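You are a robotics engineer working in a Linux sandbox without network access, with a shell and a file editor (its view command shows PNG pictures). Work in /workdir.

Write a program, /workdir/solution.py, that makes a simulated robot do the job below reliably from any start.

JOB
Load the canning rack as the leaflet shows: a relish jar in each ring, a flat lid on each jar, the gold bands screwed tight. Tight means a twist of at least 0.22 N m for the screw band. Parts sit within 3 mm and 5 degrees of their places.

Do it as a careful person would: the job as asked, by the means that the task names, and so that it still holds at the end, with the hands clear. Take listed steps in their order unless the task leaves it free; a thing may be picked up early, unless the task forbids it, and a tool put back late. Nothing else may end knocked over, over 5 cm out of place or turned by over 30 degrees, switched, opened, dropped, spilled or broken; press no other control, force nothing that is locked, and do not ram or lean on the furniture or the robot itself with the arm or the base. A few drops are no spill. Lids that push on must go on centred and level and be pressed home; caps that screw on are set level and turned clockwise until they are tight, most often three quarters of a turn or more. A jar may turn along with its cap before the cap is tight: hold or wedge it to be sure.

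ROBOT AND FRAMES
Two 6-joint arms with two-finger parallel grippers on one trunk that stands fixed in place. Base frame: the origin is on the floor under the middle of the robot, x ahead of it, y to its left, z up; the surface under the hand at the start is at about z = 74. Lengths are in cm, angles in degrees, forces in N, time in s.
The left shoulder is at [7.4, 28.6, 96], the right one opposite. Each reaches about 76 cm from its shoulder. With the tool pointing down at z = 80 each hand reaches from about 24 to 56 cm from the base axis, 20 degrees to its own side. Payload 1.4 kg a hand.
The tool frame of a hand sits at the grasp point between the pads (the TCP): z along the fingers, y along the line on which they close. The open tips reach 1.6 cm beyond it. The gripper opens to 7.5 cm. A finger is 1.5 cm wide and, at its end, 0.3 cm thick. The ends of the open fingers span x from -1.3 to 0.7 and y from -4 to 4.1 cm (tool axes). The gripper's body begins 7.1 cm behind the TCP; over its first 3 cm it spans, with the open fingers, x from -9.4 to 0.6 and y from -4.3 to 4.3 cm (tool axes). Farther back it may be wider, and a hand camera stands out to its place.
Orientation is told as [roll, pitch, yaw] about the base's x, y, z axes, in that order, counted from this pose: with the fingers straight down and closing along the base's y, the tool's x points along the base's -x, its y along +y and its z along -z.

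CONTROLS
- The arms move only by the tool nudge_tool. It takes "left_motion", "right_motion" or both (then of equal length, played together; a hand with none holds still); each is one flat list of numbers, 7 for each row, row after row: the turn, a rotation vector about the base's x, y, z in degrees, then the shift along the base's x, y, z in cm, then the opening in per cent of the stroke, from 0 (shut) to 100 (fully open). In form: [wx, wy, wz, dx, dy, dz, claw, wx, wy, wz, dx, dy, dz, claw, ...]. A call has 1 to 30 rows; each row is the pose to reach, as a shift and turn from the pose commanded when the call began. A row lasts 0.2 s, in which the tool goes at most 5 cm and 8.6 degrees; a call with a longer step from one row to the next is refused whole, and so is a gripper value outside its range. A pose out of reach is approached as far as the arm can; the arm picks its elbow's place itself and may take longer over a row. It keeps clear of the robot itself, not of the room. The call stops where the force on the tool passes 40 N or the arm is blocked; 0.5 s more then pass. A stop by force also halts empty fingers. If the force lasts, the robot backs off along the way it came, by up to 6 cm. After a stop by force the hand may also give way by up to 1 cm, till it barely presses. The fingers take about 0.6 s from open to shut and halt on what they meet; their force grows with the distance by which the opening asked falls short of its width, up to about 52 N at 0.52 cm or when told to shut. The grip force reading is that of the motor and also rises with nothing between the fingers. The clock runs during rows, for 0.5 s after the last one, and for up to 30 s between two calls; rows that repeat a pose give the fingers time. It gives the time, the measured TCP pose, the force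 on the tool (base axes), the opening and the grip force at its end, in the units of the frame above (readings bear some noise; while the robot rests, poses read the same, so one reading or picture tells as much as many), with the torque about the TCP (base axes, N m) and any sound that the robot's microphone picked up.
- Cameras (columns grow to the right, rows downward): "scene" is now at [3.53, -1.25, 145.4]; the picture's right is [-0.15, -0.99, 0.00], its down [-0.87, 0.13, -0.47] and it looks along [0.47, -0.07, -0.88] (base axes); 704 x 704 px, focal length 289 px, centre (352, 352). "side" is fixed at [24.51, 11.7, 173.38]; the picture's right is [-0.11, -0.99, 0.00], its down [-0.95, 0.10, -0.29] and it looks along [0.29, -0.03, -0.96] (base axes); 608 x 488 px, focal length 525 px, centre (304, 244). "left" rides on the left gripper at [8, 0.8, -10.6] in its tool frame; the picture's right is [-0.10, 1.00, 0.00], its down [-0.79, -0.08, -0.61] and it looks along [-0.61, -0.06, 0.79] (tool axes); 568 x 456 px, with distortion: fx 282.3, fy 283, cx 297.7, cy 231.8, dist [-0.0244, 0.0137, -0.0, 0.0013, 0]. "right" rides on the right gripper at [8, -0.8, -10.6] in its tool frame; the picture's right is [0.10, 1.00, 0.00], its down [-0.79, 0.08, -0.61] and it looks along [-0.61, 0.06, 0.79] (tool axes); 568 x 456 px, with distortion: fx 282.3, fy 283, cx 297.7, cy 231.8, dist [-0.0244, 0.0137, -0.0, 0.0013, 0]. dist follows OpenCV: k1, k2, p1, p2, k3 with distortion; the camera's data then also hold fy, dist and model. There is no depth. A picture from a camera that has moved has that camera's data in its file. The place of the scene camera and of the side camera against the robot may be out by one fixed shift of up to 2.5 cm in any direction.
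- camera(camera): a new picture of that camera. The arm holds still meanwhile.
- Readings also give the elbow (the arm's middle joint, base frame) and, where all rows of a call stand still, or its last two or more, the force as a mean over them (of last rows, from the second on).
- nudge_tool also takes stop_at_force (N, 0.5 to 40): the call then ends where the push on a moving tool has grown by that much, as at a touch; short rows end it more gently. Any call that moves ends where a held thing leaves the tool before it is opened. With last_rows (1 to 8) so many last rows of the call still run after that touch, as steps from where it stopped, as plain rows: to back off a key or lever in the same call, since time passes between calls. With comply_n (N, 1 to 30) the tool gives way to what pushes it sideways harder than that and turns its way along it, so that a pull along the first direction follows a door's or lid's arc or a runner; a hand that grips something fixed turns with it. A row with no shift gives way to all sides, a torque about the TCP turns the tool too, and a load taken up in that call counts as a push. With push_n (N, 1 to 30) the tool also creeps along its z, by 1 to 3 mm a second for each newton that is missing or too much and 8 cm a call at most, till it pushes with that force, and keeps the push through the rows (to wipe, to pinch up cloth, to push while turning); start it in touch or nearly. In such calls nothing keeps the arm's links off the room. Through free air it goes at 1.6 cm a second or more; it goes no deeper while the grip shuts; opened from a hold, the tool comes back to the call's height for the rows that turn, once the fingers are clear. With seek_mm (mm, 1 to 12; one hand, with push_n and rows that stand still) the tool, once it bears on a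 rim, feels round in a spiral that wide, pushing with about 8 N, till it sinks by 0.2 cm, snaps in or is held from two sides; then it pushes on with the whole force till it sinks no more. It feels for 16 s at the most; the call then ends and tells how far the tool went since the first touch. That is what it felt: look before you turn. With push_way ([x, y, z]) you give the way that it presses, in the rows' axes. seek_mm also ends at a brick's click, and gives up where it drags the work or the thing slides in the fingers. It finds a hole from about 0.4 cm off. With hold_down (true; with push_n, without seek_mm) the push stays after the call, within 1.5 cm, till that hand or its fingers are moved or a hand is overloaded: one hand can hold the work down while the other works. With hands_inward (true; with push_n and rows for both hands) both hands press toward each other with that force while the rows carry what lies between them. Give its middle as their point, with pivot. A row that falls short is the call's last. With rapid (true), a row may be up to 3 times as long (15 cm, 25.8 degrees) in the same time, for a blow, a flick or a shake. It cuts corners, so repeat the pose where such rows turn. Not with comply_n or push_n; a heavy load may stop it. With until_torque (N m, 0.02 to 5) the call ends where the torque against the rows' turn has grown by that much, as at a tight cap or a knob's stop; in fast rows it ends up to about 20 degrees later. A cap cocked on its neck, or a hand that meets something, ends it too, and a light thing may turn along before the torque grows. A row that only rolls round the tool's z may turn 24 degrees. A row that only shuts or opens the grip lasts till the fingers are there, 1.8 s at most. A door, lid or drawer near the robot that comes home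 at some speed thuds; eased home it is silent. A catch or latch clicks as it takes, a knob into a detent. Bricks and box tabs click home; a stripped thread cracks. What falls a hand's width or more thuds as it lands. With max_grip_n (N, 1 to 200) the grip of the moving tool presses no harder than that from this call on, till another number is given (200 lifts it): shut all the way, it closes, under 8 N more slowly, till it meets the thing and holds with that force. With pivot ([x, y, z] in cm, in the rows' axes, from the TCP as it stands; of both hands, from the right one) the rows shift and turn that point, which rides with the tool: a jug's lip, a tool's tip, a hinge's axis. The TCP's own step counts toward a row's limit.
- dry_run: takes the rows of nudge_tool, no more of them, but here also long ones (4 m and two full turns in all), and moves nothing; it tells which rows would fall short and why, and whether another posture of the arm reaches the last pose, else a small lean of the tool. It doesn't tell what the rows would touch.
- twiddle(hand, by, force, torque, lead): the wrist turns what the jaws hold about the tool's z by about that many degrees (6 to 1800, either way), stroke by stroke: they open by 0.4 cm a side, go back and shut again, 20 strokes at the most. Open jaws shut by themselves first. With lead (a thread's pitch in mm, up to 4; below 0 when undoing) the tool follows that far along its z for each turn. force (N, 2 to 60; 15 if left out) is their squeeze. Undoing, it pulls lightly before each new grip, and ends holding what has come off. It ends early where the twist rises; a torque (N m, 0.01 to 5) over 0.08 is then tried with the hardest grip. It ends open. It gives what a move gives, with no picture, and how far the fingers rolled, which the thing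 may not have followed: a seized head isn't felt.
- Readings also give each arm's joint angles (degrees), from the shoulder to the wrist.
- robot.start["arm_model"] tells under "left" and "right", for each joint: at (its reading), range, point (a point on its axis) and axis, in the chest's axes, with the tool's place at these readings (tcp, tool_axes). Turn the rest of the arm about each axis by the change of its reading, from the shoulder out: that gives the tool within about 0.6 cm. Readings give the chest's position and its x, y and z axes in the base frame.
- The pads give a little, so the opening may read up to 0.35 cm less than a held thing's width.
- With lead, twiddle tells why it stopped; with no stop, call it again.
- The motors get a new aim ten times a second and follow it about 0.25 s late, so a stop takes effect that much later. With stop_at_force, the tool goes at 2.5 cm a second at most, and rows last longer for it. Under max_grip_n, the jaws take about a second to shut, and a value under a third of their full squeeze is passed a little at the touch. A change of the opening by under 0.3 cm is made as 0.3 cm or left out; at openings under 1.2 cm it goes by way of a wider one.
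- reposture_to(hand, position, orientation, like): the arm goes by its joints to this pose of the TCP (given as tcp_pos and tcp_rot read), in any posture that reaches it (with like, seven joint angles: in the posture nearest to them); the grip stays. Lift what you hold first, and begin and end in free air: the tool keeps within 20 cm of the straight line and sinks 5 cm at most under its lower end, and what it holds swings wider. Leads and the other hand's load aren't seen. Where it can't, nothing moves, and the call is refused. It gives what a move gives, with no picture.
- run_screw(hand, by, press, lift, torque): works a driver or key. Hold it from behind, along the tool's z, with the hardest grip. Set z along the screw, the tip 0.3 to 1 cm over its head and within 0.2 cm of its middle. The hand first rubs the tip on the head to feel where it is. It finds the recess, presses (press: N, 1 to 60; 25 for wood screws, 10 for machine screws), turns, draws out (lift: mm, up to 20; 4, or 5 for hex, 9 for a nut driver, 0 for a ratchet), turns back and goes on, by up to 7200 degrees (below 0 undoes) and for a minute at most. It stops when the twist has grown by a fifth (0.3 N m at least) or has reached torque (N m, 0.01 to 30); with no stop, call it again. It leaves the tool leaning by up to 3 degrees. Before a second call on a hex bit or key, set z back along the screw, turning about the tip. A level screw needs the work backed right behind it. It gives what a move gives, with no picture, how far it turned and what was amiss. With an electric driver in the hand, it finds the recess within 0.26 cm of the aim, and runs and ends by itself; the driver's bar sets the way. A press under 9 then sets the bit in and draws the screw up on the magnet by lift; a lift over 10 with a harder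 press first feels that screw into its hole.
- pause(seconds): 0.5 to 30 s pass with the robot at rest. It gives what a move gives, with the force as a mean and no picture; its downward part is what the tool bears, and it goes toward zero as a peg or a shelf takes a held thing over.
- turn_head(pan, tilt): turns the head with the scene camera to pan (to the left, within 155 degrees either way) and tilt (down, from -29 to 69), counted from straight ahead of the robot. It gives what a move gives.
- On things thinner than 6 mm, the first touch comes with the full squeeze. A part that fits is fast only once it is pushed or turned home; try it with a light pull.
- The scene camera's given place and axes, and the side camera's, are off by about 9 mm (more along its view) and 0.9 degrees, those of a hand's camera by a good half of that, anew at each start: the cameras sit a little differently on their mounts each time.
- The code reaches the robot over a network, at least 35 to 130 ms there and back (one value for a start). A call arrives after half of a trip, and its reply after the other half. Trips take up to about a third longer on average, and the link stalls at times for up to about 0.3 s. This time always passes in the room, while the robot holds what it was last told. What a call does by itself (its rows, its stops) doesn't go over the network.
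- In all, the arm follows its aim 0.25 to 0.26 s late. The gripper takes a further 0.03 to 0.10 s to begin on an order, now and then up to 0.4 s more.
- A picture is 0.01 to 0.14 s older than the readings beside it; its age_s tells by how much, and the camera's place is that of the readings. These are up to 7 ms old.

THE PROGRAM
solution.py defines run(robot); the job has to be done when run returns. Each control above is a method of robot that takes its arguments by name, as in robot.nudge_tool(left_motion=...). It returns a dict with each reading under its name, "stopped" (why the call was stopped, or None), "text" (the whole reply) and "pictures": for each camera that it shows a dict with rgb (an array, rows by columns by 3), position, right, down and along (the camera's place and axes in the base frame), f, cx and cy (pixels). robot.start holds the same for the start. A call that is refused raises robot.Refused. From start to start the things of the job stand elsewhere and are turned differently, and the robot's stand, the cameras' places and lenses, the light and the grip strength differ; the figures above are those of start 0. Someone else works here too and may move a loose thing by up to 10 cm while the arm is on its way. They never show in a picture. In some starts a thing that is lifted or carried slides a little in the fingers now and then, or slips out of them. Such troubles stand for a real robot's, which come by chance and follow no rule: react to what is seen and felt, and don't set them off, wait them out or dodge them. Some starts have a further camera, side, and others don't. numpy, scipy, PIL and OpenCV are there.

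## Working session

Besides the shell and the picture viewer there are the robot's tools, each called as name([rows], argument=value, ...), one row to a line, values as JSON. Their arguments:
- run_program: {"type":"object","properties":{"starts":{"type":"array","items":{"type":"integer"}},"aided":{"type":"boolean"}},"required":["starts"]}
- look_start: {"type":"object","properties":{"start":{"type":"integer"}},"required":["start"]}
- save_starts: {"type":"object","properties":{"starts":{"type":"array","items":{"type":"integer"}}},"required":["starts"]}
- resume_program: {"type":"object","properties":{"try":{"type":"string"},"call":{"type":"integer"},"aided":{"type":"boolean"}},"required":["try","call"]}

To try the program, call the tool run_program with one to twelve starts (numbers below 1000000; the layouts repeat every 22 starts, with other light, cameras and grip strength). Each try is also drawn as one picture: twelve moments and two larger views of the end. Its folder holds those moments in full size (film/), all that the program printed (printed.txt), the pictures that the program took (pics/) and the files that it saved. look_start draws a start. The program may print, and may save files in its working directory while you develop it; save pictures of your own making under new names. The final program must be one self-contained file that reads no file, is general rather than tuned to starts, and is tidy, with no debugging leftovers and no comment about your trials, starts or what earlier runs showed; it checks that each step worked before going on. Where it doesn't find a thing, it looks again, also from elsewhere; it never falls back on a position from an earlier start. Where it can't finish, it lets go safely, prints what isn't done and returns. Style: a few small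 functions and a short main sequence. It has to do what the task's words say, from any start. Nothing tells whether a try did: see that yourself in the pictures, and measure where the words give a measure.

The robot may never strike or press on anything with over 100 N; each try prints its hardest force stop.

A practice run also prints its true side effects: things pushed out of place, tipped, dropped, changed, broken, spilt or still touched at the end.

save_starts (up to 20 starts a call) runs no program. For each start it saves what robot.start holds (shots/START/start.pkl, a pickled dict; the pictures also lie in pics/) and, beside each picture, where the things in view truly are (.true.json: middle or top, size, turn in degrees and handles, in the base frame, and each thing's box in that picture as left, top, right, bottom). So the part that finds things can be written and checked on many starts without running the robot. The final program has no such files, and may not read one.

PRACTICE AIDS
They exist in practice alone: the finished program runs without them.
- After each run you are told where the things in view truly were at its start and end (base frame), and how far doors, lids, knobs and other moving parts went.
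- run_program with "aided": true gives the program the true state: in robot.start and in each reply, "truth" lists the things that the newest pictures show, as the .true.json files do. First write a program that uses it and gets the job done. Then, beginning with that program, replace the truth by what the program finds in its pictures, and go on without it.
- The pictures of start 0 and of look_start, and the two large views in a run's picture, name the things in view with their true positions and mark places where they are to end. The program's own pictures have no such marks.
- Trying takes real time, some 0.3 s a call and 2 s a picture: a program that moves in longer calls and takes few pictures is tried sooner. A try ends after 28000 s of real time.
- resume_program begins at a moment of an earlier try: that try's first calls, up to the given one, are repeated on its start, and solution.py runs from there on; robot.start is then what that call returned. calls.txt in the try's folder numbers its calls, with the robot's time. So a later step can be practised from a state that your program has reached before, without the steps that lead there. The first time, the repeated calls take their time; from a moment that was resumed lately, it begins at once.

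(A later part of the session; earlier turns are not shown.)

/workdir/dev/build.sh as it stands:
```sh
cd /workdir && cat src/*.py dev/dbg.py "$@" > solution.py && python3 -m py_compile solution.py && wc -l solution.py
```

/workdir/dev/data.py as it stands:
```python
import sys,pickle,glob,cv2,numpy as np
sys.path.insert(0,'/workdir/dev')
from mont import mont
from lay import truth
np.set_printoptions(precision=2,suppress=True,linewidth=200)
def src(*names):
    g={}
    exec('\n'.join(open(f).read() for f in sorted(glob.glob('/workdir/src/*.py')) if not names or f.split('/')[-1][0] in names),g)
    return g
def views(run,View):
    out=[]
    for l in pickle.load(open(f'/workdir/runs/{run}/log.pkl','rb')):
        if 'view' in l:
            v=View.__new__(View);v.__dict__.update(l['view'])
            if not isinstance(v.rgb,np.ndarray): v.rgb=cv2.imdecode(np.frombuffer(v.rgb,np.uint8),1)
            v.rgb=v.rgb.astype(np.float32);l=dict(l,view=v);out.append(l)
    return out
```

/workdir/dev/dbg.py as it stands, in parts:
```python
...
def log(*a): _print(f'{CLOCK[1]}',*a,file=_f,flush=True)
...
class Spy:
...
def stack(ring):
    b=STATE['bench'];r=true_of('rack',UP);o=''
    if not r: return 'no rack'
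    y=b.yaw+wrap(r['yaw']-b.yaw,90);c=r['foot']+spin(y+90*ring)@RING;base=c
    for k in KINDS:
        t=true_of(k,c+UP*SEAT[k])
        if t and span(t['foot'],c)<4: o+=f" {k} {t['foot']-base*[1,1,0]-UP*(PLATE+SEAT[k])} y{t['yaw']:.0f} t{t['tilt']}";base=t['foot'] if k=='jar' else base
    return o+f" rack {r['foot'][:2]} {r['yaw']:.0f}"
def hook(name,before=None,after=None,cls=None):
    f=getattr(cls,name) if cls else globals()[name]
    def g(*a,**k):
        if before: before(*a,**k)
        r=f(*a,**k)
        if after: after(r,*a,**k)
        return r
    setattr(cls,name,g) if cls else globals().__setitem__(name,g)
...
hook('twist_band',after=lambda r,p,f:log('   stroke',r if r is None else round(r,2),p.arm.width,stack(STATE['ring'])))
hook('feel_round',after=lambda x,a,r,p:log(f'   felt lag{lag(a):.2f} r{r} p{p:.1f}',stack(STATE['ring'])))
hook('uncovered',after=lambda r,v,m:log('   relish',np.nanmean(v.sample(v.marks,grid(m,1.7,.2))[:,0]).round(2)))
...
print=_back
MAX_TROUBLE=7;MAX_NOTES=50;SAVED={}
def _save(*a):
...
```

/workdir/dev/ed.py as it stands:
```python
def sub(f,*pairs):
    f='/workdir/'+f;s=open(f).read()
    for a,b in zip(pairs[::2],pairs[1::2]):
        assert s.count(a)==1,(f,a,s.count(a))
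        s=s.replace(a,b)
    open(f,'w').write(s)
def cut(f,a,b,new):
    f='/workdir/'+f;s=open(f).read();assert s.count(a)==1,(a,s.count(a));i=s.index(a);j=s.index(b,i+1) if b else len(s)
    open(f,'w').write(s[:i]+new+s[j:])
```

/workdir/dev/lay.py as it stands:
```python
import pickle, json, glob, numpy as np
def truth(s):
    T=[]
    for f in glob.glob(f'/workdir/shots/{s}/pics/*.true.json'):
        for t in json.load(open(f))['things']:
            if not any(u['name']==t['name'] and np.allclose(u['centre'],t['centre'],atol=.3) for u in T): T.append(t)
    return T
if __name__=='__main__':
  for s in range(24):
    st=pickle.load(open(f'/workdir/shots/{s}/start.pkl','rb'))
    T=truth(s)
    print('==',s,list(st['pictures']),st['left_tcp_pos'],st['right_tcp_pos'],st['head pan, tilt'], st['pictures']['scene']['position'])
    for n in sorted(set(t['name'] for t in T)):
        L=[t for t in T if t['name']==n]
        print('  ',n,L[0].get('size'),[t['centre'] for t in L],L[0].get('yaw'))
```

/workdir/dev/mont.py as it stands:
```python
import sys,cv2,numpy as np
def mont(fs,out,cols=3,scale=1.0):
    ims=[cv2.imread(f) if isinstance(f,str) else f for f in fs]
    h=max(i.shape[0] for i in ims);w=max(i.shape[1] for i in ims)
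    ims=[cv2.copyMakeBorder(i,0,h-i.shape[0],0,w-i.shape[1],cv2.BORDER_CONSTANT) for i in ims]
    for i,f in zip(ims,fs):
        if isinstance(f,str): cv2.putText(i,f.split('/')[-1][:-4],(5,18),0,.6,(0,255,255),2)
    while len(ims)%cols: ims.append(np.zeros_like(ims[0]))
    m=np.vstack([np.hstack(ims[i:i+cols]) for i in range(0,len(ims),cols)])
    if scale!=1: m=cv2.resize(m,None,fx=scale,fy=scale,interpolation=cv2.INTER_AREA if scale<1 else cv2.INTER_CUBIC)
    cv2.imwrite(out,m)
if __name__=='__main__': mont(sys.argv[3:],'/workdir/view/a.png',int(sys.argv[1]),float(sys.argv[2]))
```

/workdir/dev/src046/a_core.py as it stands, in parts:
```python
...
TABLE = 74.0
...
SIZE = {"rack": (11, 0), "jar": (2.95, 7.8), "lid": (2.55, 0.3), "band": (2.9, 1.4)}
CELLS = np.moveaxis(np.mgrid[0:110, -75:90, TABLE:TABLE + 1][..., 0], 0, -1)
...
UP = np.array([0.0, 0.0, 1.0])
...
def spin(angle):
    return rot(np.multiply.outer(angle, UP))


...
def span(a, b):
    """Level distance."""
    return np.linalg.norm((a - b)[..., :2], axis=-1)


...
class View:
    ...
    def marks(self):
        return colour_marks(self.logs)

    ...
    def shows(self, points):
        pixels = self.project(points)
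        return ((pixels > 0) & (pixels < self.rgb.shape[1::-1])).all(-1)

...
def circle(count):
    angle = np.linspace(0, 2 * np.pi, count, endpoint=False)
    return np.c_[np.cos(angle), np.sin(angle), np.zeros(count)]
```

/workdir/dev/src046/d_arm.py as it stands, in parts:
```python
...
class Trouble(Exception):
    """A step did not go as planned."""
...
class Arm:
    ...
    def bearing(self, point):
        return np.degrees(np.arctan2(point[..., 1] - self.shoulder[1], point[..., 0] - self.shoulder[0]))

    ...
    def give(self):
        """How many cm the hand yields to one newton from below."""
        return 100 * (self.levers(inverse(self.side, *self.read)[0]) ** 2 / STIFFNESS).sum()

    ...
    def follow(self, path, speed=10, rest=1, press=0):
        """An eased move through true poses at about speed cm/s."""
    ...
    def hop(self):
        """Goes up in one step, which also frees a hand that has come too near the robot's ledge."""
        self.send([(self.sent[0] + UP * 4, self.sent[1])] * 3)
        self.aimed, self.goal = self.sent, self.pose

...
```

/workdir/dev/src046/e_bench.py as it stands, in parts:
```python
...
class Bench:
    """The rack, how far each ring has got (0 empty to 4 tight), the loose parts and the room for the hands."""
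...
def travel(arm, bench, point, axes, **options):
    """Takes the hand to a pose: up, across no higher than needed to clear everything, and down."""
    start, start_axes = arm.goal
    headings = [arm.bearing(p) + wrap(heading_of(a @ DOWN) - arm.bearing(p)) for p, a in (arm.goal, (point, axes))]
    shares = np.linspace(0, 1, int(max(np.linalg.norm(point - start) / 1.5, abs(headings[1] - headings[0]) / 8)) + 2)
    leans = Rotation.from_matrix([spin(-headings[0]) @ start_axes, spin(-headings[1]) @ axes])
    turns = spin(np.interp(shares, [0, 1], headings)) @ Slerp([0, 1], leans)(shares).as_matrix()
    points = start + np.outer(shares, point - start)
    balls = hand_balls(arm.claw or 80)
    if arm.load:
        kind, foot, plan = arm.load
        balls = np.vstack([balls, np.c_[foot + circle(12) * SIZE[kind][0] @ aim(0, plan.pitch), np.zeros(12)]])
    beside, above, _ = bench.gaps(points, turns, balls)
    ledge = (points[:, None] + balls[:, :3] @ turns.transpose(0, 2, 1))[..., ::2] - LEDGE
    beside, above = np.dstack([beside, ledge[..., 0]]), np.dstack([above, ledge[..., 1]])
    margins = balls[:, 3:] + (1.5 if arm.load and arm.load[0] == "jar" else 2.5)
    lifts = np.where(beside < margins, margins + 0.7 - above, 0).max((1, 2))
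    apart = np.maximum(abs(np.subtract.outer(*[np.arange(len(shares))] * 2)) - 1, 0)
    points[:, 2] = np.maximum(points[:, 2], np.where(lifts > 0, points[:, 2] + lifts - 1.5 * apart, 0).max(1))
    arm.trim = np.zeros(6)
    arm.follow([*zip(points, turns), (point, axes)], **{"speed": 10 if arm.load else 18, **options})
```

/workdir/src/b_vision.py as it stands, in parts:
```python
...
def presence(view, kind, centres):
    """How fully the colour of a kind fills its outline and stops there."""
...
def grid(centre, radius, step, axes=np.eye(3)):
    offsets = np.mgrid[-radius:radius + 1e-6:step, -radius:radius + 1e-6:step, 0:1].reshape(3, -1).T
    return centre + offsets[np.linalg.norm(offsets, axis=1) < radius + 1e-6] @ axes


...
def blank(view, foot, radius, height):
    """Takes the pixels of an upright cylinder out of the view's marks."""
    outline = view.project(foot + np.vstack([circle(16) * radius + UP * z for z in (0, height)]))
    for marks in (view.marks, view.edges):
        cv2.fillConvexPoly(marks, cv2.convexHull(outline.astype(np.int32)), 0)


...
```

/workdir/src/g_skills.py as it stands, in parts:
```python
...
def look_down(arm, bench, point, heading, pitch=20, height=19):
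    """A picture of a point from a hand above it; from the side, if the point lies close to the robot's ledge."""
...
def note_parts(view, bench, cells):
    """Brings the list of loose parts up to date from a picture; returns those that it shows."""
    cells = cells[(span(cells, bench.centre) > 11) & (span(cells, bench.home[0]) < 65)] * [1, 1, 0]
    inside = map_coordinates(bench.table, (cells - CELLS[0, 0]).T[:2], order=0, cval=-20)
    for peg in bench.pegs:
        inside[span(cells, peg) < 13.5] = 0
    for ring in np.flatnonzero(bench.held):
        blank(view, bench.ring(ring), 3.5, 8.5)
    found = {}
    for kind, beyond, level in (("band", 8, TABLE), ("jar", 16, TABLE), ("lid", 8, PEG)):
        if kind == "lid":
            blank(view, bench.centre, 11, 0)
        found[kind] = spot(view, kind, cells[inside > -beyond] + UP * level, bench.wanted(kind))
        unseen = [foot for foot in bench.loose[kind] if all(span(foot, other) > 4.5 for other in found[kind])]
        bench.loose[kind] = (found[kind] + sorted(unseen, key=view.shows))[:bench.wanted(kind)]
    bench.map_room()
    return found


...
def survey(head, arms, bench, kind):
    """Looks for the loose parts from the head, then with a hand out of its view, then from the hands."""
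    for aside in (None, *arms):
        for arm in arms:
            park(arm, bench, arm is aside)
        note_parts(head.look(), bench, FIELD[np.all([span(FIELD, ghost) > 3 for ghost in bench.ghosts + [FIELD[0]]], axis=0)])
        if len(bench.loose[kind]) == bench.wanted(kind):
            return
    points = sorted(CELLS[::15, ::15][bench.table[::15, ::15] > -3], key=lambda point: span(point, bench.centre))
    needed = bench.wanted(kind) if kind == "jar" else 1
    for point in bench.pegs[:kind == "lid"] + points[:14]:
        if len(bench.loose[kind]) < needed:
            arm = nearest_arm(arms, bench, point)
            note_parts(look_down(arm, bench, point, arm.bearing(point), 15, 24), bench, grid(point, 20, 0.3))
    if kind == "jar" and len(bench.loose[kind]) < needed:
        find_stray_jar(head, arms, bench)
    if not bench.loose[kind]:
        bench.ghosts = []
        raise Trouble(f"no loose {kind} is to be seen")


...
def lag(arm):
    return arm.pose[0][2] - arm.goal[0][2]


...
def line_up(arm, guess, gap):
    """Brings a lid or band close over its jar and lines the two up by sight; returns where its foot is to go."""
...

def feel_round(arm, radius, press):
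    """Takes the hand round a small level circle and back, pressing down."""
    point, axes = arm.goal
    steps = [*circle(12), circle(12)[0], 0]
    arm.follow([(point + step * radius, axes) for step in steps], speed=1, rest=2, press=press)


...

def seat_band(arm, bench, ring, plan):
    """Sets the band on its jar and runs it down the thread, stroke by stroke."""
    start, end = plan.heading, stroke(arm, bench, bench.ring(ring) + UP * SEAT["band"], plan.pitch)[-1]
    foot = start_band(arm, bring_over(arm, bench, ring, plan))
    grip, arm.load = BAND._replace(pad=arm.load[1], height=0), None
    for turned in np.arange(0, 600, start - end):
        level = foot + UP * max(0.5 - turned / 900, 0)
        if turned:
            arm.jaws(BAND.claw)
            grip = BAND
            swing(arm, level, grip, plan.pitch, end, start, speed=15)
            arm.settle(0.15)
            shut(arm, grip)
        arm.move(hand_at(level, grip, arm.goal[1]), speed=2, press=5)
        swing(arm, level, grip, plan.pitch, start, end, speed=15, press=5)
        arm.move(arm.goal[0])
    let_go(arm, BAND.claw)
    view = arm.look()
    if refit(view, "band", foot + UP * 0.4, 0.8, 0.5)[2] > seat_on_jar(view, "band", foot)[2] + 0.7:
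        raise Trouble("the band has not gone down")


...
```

```bash
cd /workdir; cat dev/ov.py | head -20; sed -n 1,6p runs/048_start91/out.txt | cut -c1-250; grep -a "^5[0-9] " runs/048_start91/out.txt | cut -c1-300; python3 dev/ov.py full 048_start91 12 14; python3 - <<'E'
import sys;sys.path.insert(0,'dev')
from data import *
L=pickle.load(open('runs/048_start91/log.pkl','rb'))
for i in (0,12,22): print([(t['centre'],t['tilt']) for t in L[i]['truth'] if 'jar' in t['name']])
for l in pickle.load(open('runs/048_start91/lags.pkl','rb'))[14:30]: print(l[0],l[2],l[3])
E
```

```text
from data import *
globals().update(src())
def draw(v,kind,b,half=80,k=2.4,txt='',dots=True):
    u=v.project(b+UP*(4 if kind=='jar' else .5)).astype(int);im=cv2.copyMakeBorder(v.rgb[...,::-1],half,half,half,half,0)[max(u[1],0):u[1]+2*half,max(u[0],0):u[0]+2*half]
    im=cv2.resize(np.clip(im*1.2,0,255).astype(np.uint8),None,fx=k,fy=k,interpolation=cv2.INTER_CUBIC)
    for st in OUTLINES[kind]*dots:
        for p in (astride(v,st,b[None],0)[0][0]-u+half+.5)*k: cv2.circle(im,tuple(p.astype(int)),1,(255,255,0),-1)
    cv2.putText(im,txt,(3,14),0,.5,(0,255,255),1)
    return im
if __name__=='__main__':
    ims=[];full=False
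    for a in sys.argv[1:]:
        if a=='full': full=True
        elif '_' in a: L=views(a,View)
        else:
            l=L[int(a)];v=l['view']
            if full or not l['fits']:
                im=np.clip(v.rgb[...,::-1]*1.1,0,255).astype(np.uint8);im=cv2.resize(im,None,fx=.8*568/im.shape[1],fy=.8*568/im.shape[1],interpolation=cv2.INTER_AREA);cv2.putText(im,f"{a} {l['tag']}",(3,14),0,.5,(0,255,255),1);ims.append(im)
            else:
                for f in l['fits']: ims.append(draw(v,f[0],f[4],txt=f"{a} {l['tag']} {f[5]:.2f}"))
26 cal [31.96 41.14 74.8 ] 1 [1.31 0.82 0.87 1.92 0.73 0.76 1.02 1.49 0.99] [  8.25   0.86 -10.81] [  7.83  -0.31 -10.57]
28 bench [31.96 41.14 74.8 ] 91 head [-0.19  1.69  0.  ] (array([32.4, 41. , 74.8]), -90.0)
29  note#12  j(29,58)1.5 l(28,22)0.4 l(27,14)0.7 l(20,14)0.5 l(20,22)0.2 b(38,21)0.8 b(49,35)1.0 b(49,8)0.9 b(38,11)0.8 [1, 4, 4]
31  note#13  j(29,58)1.5 l(27,14)0.7 l(20,22)0.3 l(20,14)0.5 l(27,22)0.6 b(49,8)0.9 b(38,11)0.9 [1, 4, 4]
34  note#14  j(29,58)1.5 l(28,22)0.4 l(27,14)0.7 l(20,14)0.6 l(20,22)0.3 b(38,21)0.8 b(38,11)0.9 b(49,35)1.1 b(49,8)0.9 [1, 4, 4]
37  note#15  j(29,60)0.6 l(48,36)24.5 [1, 4, 4]
51  note#22  j(29,60)0.7 [2, 4, 4]
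52    !! None left hand out of reach, approached as far as the arm can: row 7 (row 7: the arm would meet the robot's body; short by 1.2 cm and 3.0 degrees)
52 TROUBLE the left arm stopped: out of reach @ ['work', 'survey', 'look_down', 'travel', 'follow', 'send']
59    sight#23 True err [-0.46  0.24 -0.03] 0.8
59   rings [0, 0, 0, 0] [0.1  0.12 0.01] [ 0.2  -0.12  0.1 ] [ 0.08 -0.14 -0.11] [0.11 0.2  0.15]
[([29.4, 59.5, 77.9], 0), ([50.5, 56.9, 77.9], 0), ([21.5, 41.7, 77.8], 74), ([53.1, 70.2, 77.9], 0)]
[([29.4, 59.5, 77.9], 0), ([50.5, 56.9, 77.9], 0), ([21.5, 41.7, 77.8], 74), ([53.1, 70.2, 77.9], 0)]
[([29.4, 59.5, 77.9], 0), ([50.5, 56.9, 77.9], 0), ([21.5, 41.7, 77.8], 74), ([53.1, 70.2, 77.9], 0)]
left [ 25.  15. 101.] [-0.05  0.06 -0.18]
left [ 25.  34. 101.] [ 0.01  0.02 -0.01]
right [ 25. -15. 101.] [-0.15 -0.05 -0.07]
right [ 25. -34. 101.] [-0.02  0.02 -0.2 ]
left [28.31 42.92 89.69] [0.07 0.06 0.05]
left [28.97 29.14 89.69] [0.01 0.04 0.04]
left [42.94 43.28 89.69] [-0.17 -0.02 -0.16]
left [42.47 29.14 89.69] [ 0.1  -0.03  0.02]
left [18.64 43.9  89.69] [0.06 0.11 0.05]
left [27.59 54.48 89.69] [-0.13 -0.14 -0.06]
left [20.14 25.9  89.69] [-0.07 -0.03 -0.01]
left [18.1  54.32 89.69] [0.06 0.12 0.12]
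right [ 24.98 -33.98 100.8 ] [-0.01 -0.01 -0.  ]
left [21.75 39.56 91.2 ] [-0.07 -0.03 -0.05]
left [ 25.  34. 101.] [-0.27 -0.15 -0.26]
left [30.13 39.41 91.94] [-0.08 -0.05 -0.08]
```

View /workdir/view/a.png

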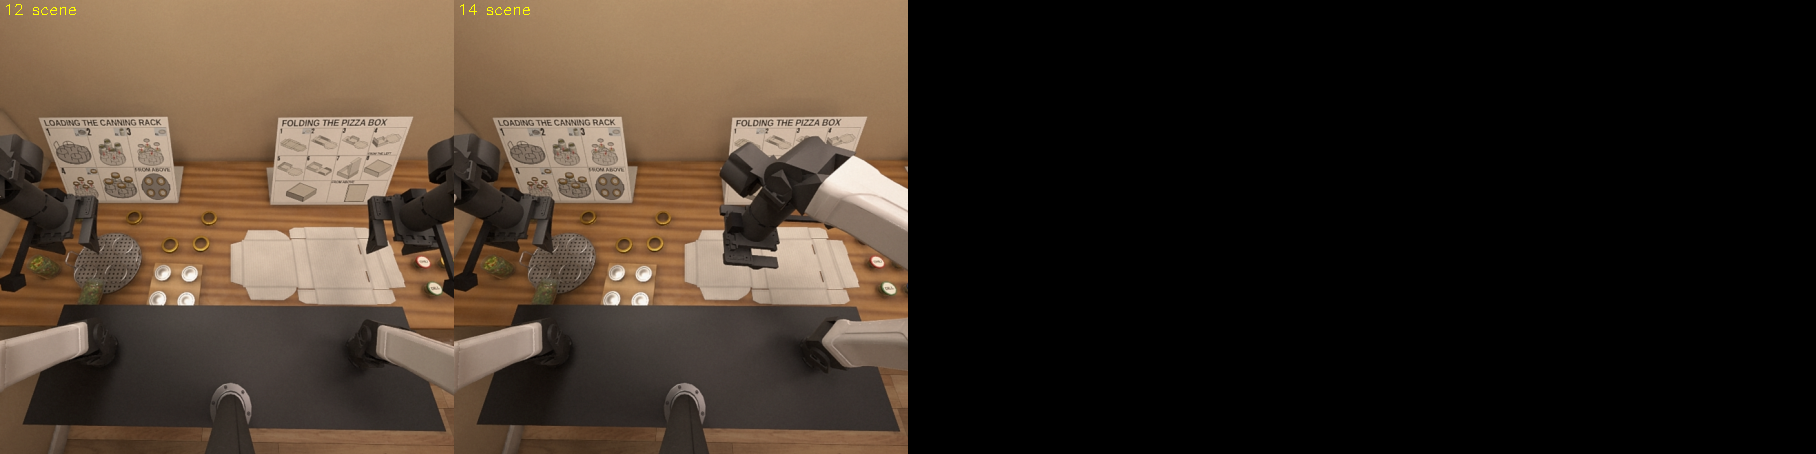

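```bash
cd /workdir/dev; cat > t86.py <<'E'
from data import *
globals().update(src())
ims=[]
for run,i in (('048_start91',13),):
    L=views(run,View);l=L[i];v=l['view']
    for t in L[0]['truth']:
        if t['name']=='relish jar':
            c=np.array(t['centre'])*[1,1,0]+UP*TABLE;g=grid(c,4,.3);p=presence(v,'jar',g);print(c,p.max().round(2),g[np.argmax(p)])
    ims+=[cv2.resize(v.rgb[150:500,0:350,::-1].astype(np.uint8),None,fx=2,fy=2,interpolation=cv2.INTER_CUBIC),cv2.resize((v.marks[150:500,0:350,:3]*255).astype(np.uint8),None,fx=2,fy=2)]
cv2.imwrite('/workdir/view/a.png',np.hstack(ims))
E
python3 t86.py; grep -a "note#1[234]" ../runs/04[45]_start{47,69}/out.txt | cut -c1-140
```

```text
[29.4 59.5 74. ] 0.77 [29.  58.2 74. ]
[50.5 56.9 74. ] 0.04 [47.7 56.5 74. ]
[21.5 41.7 74. ] 0.39 [19.9 40.4 74. ]
[53.1 70.2 74. ] 0.03 [56.  71.9 74. ]
../runs/045_start69/out.txt:29  note#12  l(28,22)0.4 l(28,13)0.4 l(21,22)1.0 l(20,14)0.9 b(39,11)0.2 b(39,21)0.2 b(50,36)0.5 b(50,8)0.1 [0, 
../runs/045_start69/out.txt:31  note#13  l(28,13)0.4 l(28,22)0.2 l(21,22)1.0 l(20,14)0.9 b(39,11)0.1 b(50,8)0.1 [0, 4, 4]
../runs/045_start69/out.txt:34  note#14  l(28,22)0.4 l(28,13)0.4 l(21,22)0.9 l(20,14)1.0 b(50,36)0.4 b(39,11)0.2 b(39,21)0.2 b(50,8)0.1 [0, 
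```

View /workdir/view/a.png

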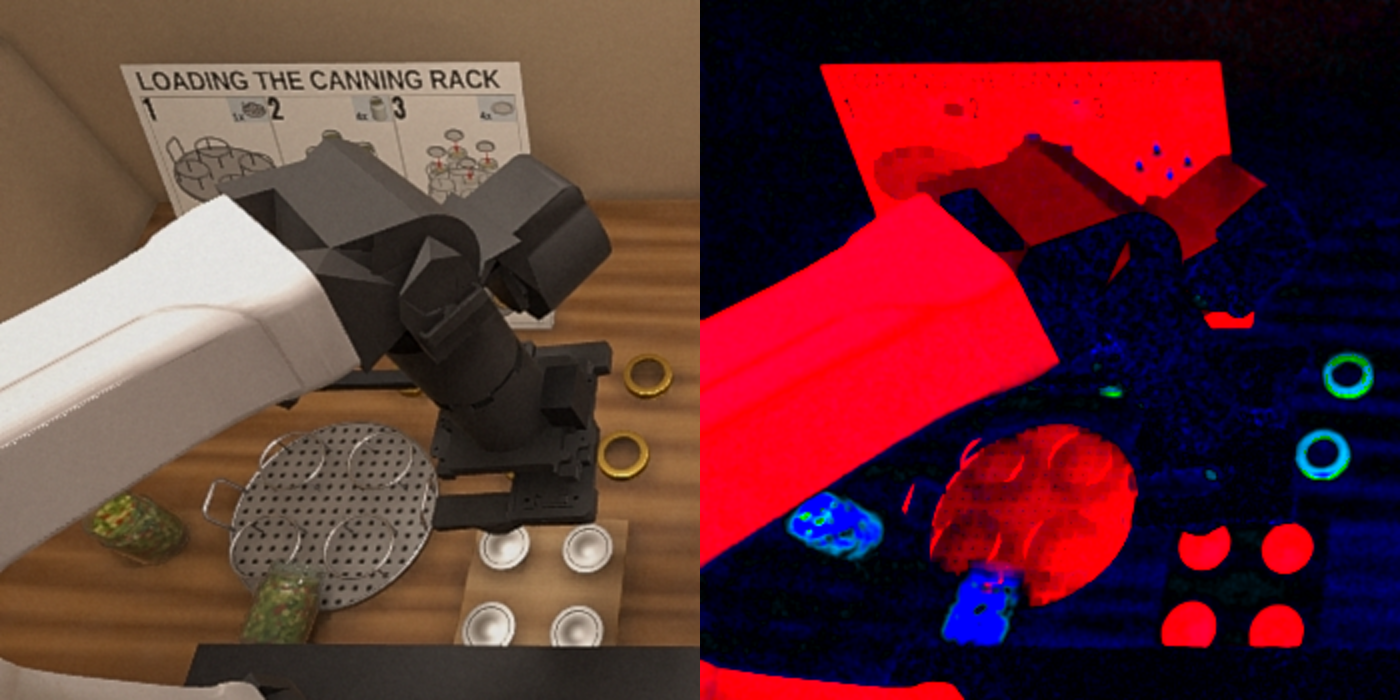

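```bash
cd /workdir/dev; cat > t86.py <<'E'
from data import *
globals().update(src())
L=views('048_start91',View)
for i in range(15,23):
    v=L[i]['view'];c=np.array([53.1,70.2,TABLE]);g=grid(c,3,.3);p=presence(v,'jar',g);print(i,v.point,v.shows(c),p.max().round(2))
b=Bench(L[12]['view'],np.array([31.96,41.14,74.8]),91)
pts=sorted(CELLS[::15, ::15][b.table[::15, ::15] > -3], key=lambda point: span(point, b.centre));print(np.array(pts)[:,:2].tolist())
print(b.table[53,70+75],b.table[50,57+75],b.room[53,70+75])
E
python3 t86.py; grep -a "note#\|FALLEN\|NEXT\|TROUB" ../runs/045_start69/out.txt | cut -c1-140 | head -40; python3 ov.py full 048_start91 17 20 22 19
```

```text
15 [18.79 38.06 98.03] True 0.42
16 [18.23 30.06 98.06] False 0.0
17 [32.43 40.36 97.89] True 0.74
18 [31.79 30.03 97.99] False 0.0
19 [16.88 33.42 97.99] True 0.63
20 [20.04 46.6  97.95] True 0.66
21 [18.28 15.32 97.99] True 0.03
22 [14.16 44.41 98.04] True 0.7
[[30.0, 45.0], [30.0, 30.0], [45.0, 45.0], [45.0, 30.0], [15.0, 45.0], [30.0, 60.0], [15.0, 60.0], [30.0, 15.0], [45.0, 15.0], [60.0, 15.0], [45.0, 0.0], [60.0, 0.0], [75.0, 15.0], [45.0, -15.0], [75.0, 0.0], [75.0, -75.0]]
-16.1245154965971 -3.605551275463989 -17.324515496597098
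29  note#12  l(28,22)0.4 l(28,13)0.4 l(21,22)1.0 l(20,14)0.9 b(39,11)0.2 b(39,21)0.2 b(50,36)0.5 b(50,8)0.1 [0, 4, 4]
31  note#13  l(28,13)0.4 l(28,22)0.2 l(21,22)1.0 l(20,14)0.9 b(39,11)0.1 b(50,8)0.1 [0, 4, 4]
34  note#14  l(28,22)0.4 l(28,13)0.4 l(21,22)0.9 l(20,14)1.0 b(50,36)0.4 b(39,11)0.2 b(39,21)0.2 b(50,8)0.1 [0, 4, 4]
38 FALLEN [21. 42. 74.] (np.float64(0.7378817146009058), array([17.53, 42.7 , 76.73]), 345, 75)
38  note#16  [0, 4, 4]
```

View /workdir/view/a.png

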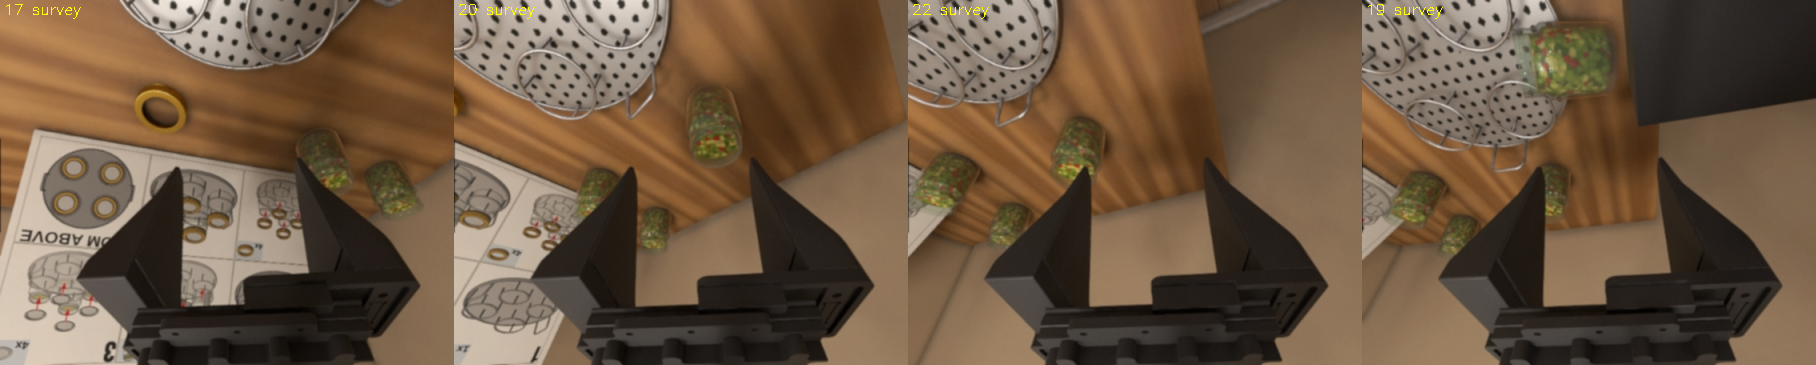

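```bash
cd /workdir/dev; python3 - <<'E'
from ed import *
sub('src/e_bench.py',
'''    points = start + np.outer(shares, point - start)
''','''    points = start + np.outer(shares, point - start)
    radii = span(points, arm.shoulder)
    points += (points - arm.shoulder) * [1, 1, 0] * np.maximum(min(radii[0], radii[-1], 24) / radii - 1, 0)[:, None]
''')
sub('src/g_skills.py',
'''        if kind == "lid":
            blank(view, bench.centre, 11, 0)
''','''        if kind == "lid":
            blank(view, bench.centre, 11, 0)
            for foot in bench.loose["band"]:
                blank(view, foot, *SIZE["band"])
''',
'''            note_parts(look_down(arm, bench, point, arm.bearing(point), 15, 24), bench, grid(point, 20, 0.3))
''','''            try:
                note_parts(look_down(arm, bench, point, arm.bearing(point), 15, 24), bench, grid(point, 26, 0.3))
            except Trouble:
                arm.hop()
''')
cut('src/g_skills.py','def feel_round(','def seat_band(','''def feel_for_neck(arm, foot):
    """Lifts the band, sets it down at foot and stirs it there, pressing down; it would not slide far under the press."""
    start, axes = arm.goal
    point = foot - axes @ arm.load[1]
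    arm.follow([(np.r_[start[:2], point[2] + 0.5], axes), (point + UP * 0.5, axes), (point, axes)], speed=2)
    steps = [*circle(8), circle(8)[0], 0]
    arm.follow([(point + step * 0.26, axes) for step in steps], speed=1.5, rest=2, press=0.95 / arm.give())
    return lag(arm) < -0.45


def start_band(arm, guess):
    """Tries the band on spot after spot about the middle of the lid till it drops over the neck; returns its seat."""
    angles = itertools.count(0, 137.5)
    for spread in (0.08, 0.12, 0.09, 0.14):
        foot = line_up(arm, guess, 1.75)
        if any(feel_for_neck(arm, foot + spin(next(angles)) @ [spread * count ** 0.5, 0, 1.25]) for count in range(8)):
            return foot
        guess = foot + UP * lag(arm)
    raise Trouble("the band does not go over the neck of its jar")


''')
sub('dev/dbg.py',"hook('feel_round',after=lambda x,a,r,p:log(f'   felt lag{lag(a):.2f} r{r} p{p:.1f}',stack(STATE['ring'])))","hook('feel_for_neck',after=lambda x,a,f:log(f'   felt lag{lag(a):.2f} r0',stack(STATE['ring'])))",'MAX_NOTES=50','MAX_NOTES=80')
E
grep -n "def start_band" -B12 -A12 ../src/g_skills.py | head -40; cd ..; sh dev/build.sh; python3 dev/lint.py; cd dev; (HANG=280 timeout 300 python3 mock.py 3 12 > /tmp/m1.txt 2>&1 &); HANG=280 timeout 300 python3 mock.py 7 18 2>&1 | cut -c1-250; sleep 10; cut -c1-250 /tmp/m1.txt
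```

```text
342-
343-
344-def feel_for_neck(arm, foot):
345-    """Lifts the band, sets it down at foot and stirs it there, pressing down; it would not slide far under the press."""
346-    start, axes = arm.goal
347-    point = foot - axes @ arm.load[1]
348-    arm.follow([(np.r_[start[:2], point[2] + 0.5], axes), (point + UP * 0.5, axes), (point, axes)], speed=2)
349-    steps = [*circle(8), circle(8)[0], 0]
350-    arm.follow([(point + step * 0.26, axes) for step in steps], speed=1.5, rest=2, press=0.95 / arm.give())
351-    return lag(arm) < -0.45
352-
353-
354:def start_band(arm, guess):
355-    """Tries the band on spot after spot about the middle of the lid till it drops over the neck; returns its seat."""
356-    angles = itertools.count(0, 137.5)
357-    for spread in (0.08, 0.12, 0.09, 0.14):
358-        foot = line_up(arm, guess, 1.75)
359-        if any(feel_for_neck(arm, foot + spin(next(angles)) @ [spread * count ** 0.5, 0, 1.25]) for count in range(8)):
360-            return foot
361-        guess = foot + UP * lag(arm)
362-    raise Trouble("the band does not go over the neck of its jar")
363-
364-
365-def seat_band(arm, bench, ring, plan):
366-    """Sets the band on its jar and runs it down the thread, stroke by stroke."""
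1741 solution.py
unused ['run']
Arm unused []
Bench unused []
View unused []
Head unused []
long []
7 OK [4, 4, 4, 4] [3, 3, 3, 3] 1074s 424 calls cpu 69 home 1 slidel0(3,-118) | slidel20(1,-120) | slidel20(1,165) | slidel20(0,-75) | slidel0(0,94) | slidel20(0,75) | slidel20(3,-21) {}
18 OK [4, 4, 4, 4] [3, 3, 3, 3] 1046s 474 calls cpu 48 home 1 relay | slidel20(11,0) | slidel20(12,0) {}
3 OK [4, 4, 4, 4] [3, 3, 3, 3] 1154s 455 calls cpu 65 home 1 relay | slidel0(11,-111) | slidel20(3,-103) | slidel10(0,-68) | slidel20(6,-90) | slidel10(2,-90) | slidel20(1,-90) | slidel0(10,-84) | slidel10(10,-84) {}
12 OK [4, 4, 4, 4] [3, 3, 3, 3] 942s 397 calls cpu 41 home 1 relay | slidel20(1,15) {'load_next/set_down/rise/move': np.float64(-0.4), 'load_next/set_down/let_go': np.float64(-0.4), 'load_next/set_down/let_go/move': np.float64(-0.3)}
```

```bash
cd /workdir; python3 dev/lint.py; wc -l solution.py src/*.py; ls runs | tail -5; python3 -c "
for s in range(198,222): print(s, s%22, end='; ')"
```

```text
unused ['run']
Arm unused []
Bench unused []
View unused []
Head unused []
long []
  1741 solution.py
   155 src/a_core.py
   183 src/b_vision.py
   103 src/c_rack.py
   201 src/d_arm.py
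   115 src/e_bench.py
   194 src/f_plan.py
   666 src/g_skills.py
  3358 total
048_start107
048_start56
048_start91
048_start94
048_start95
198 0; 199 1; 200 2; 201 3; 202 4; 203 5; 204 6; 205 7; 206 8; 207 9; 208 10; 209 11; 210 12; 211 13; 212 14; 213 15; 214 16; 215 17; 216 18; 217 19; 218 20; 219 21; 220 0; 221 1; 
```

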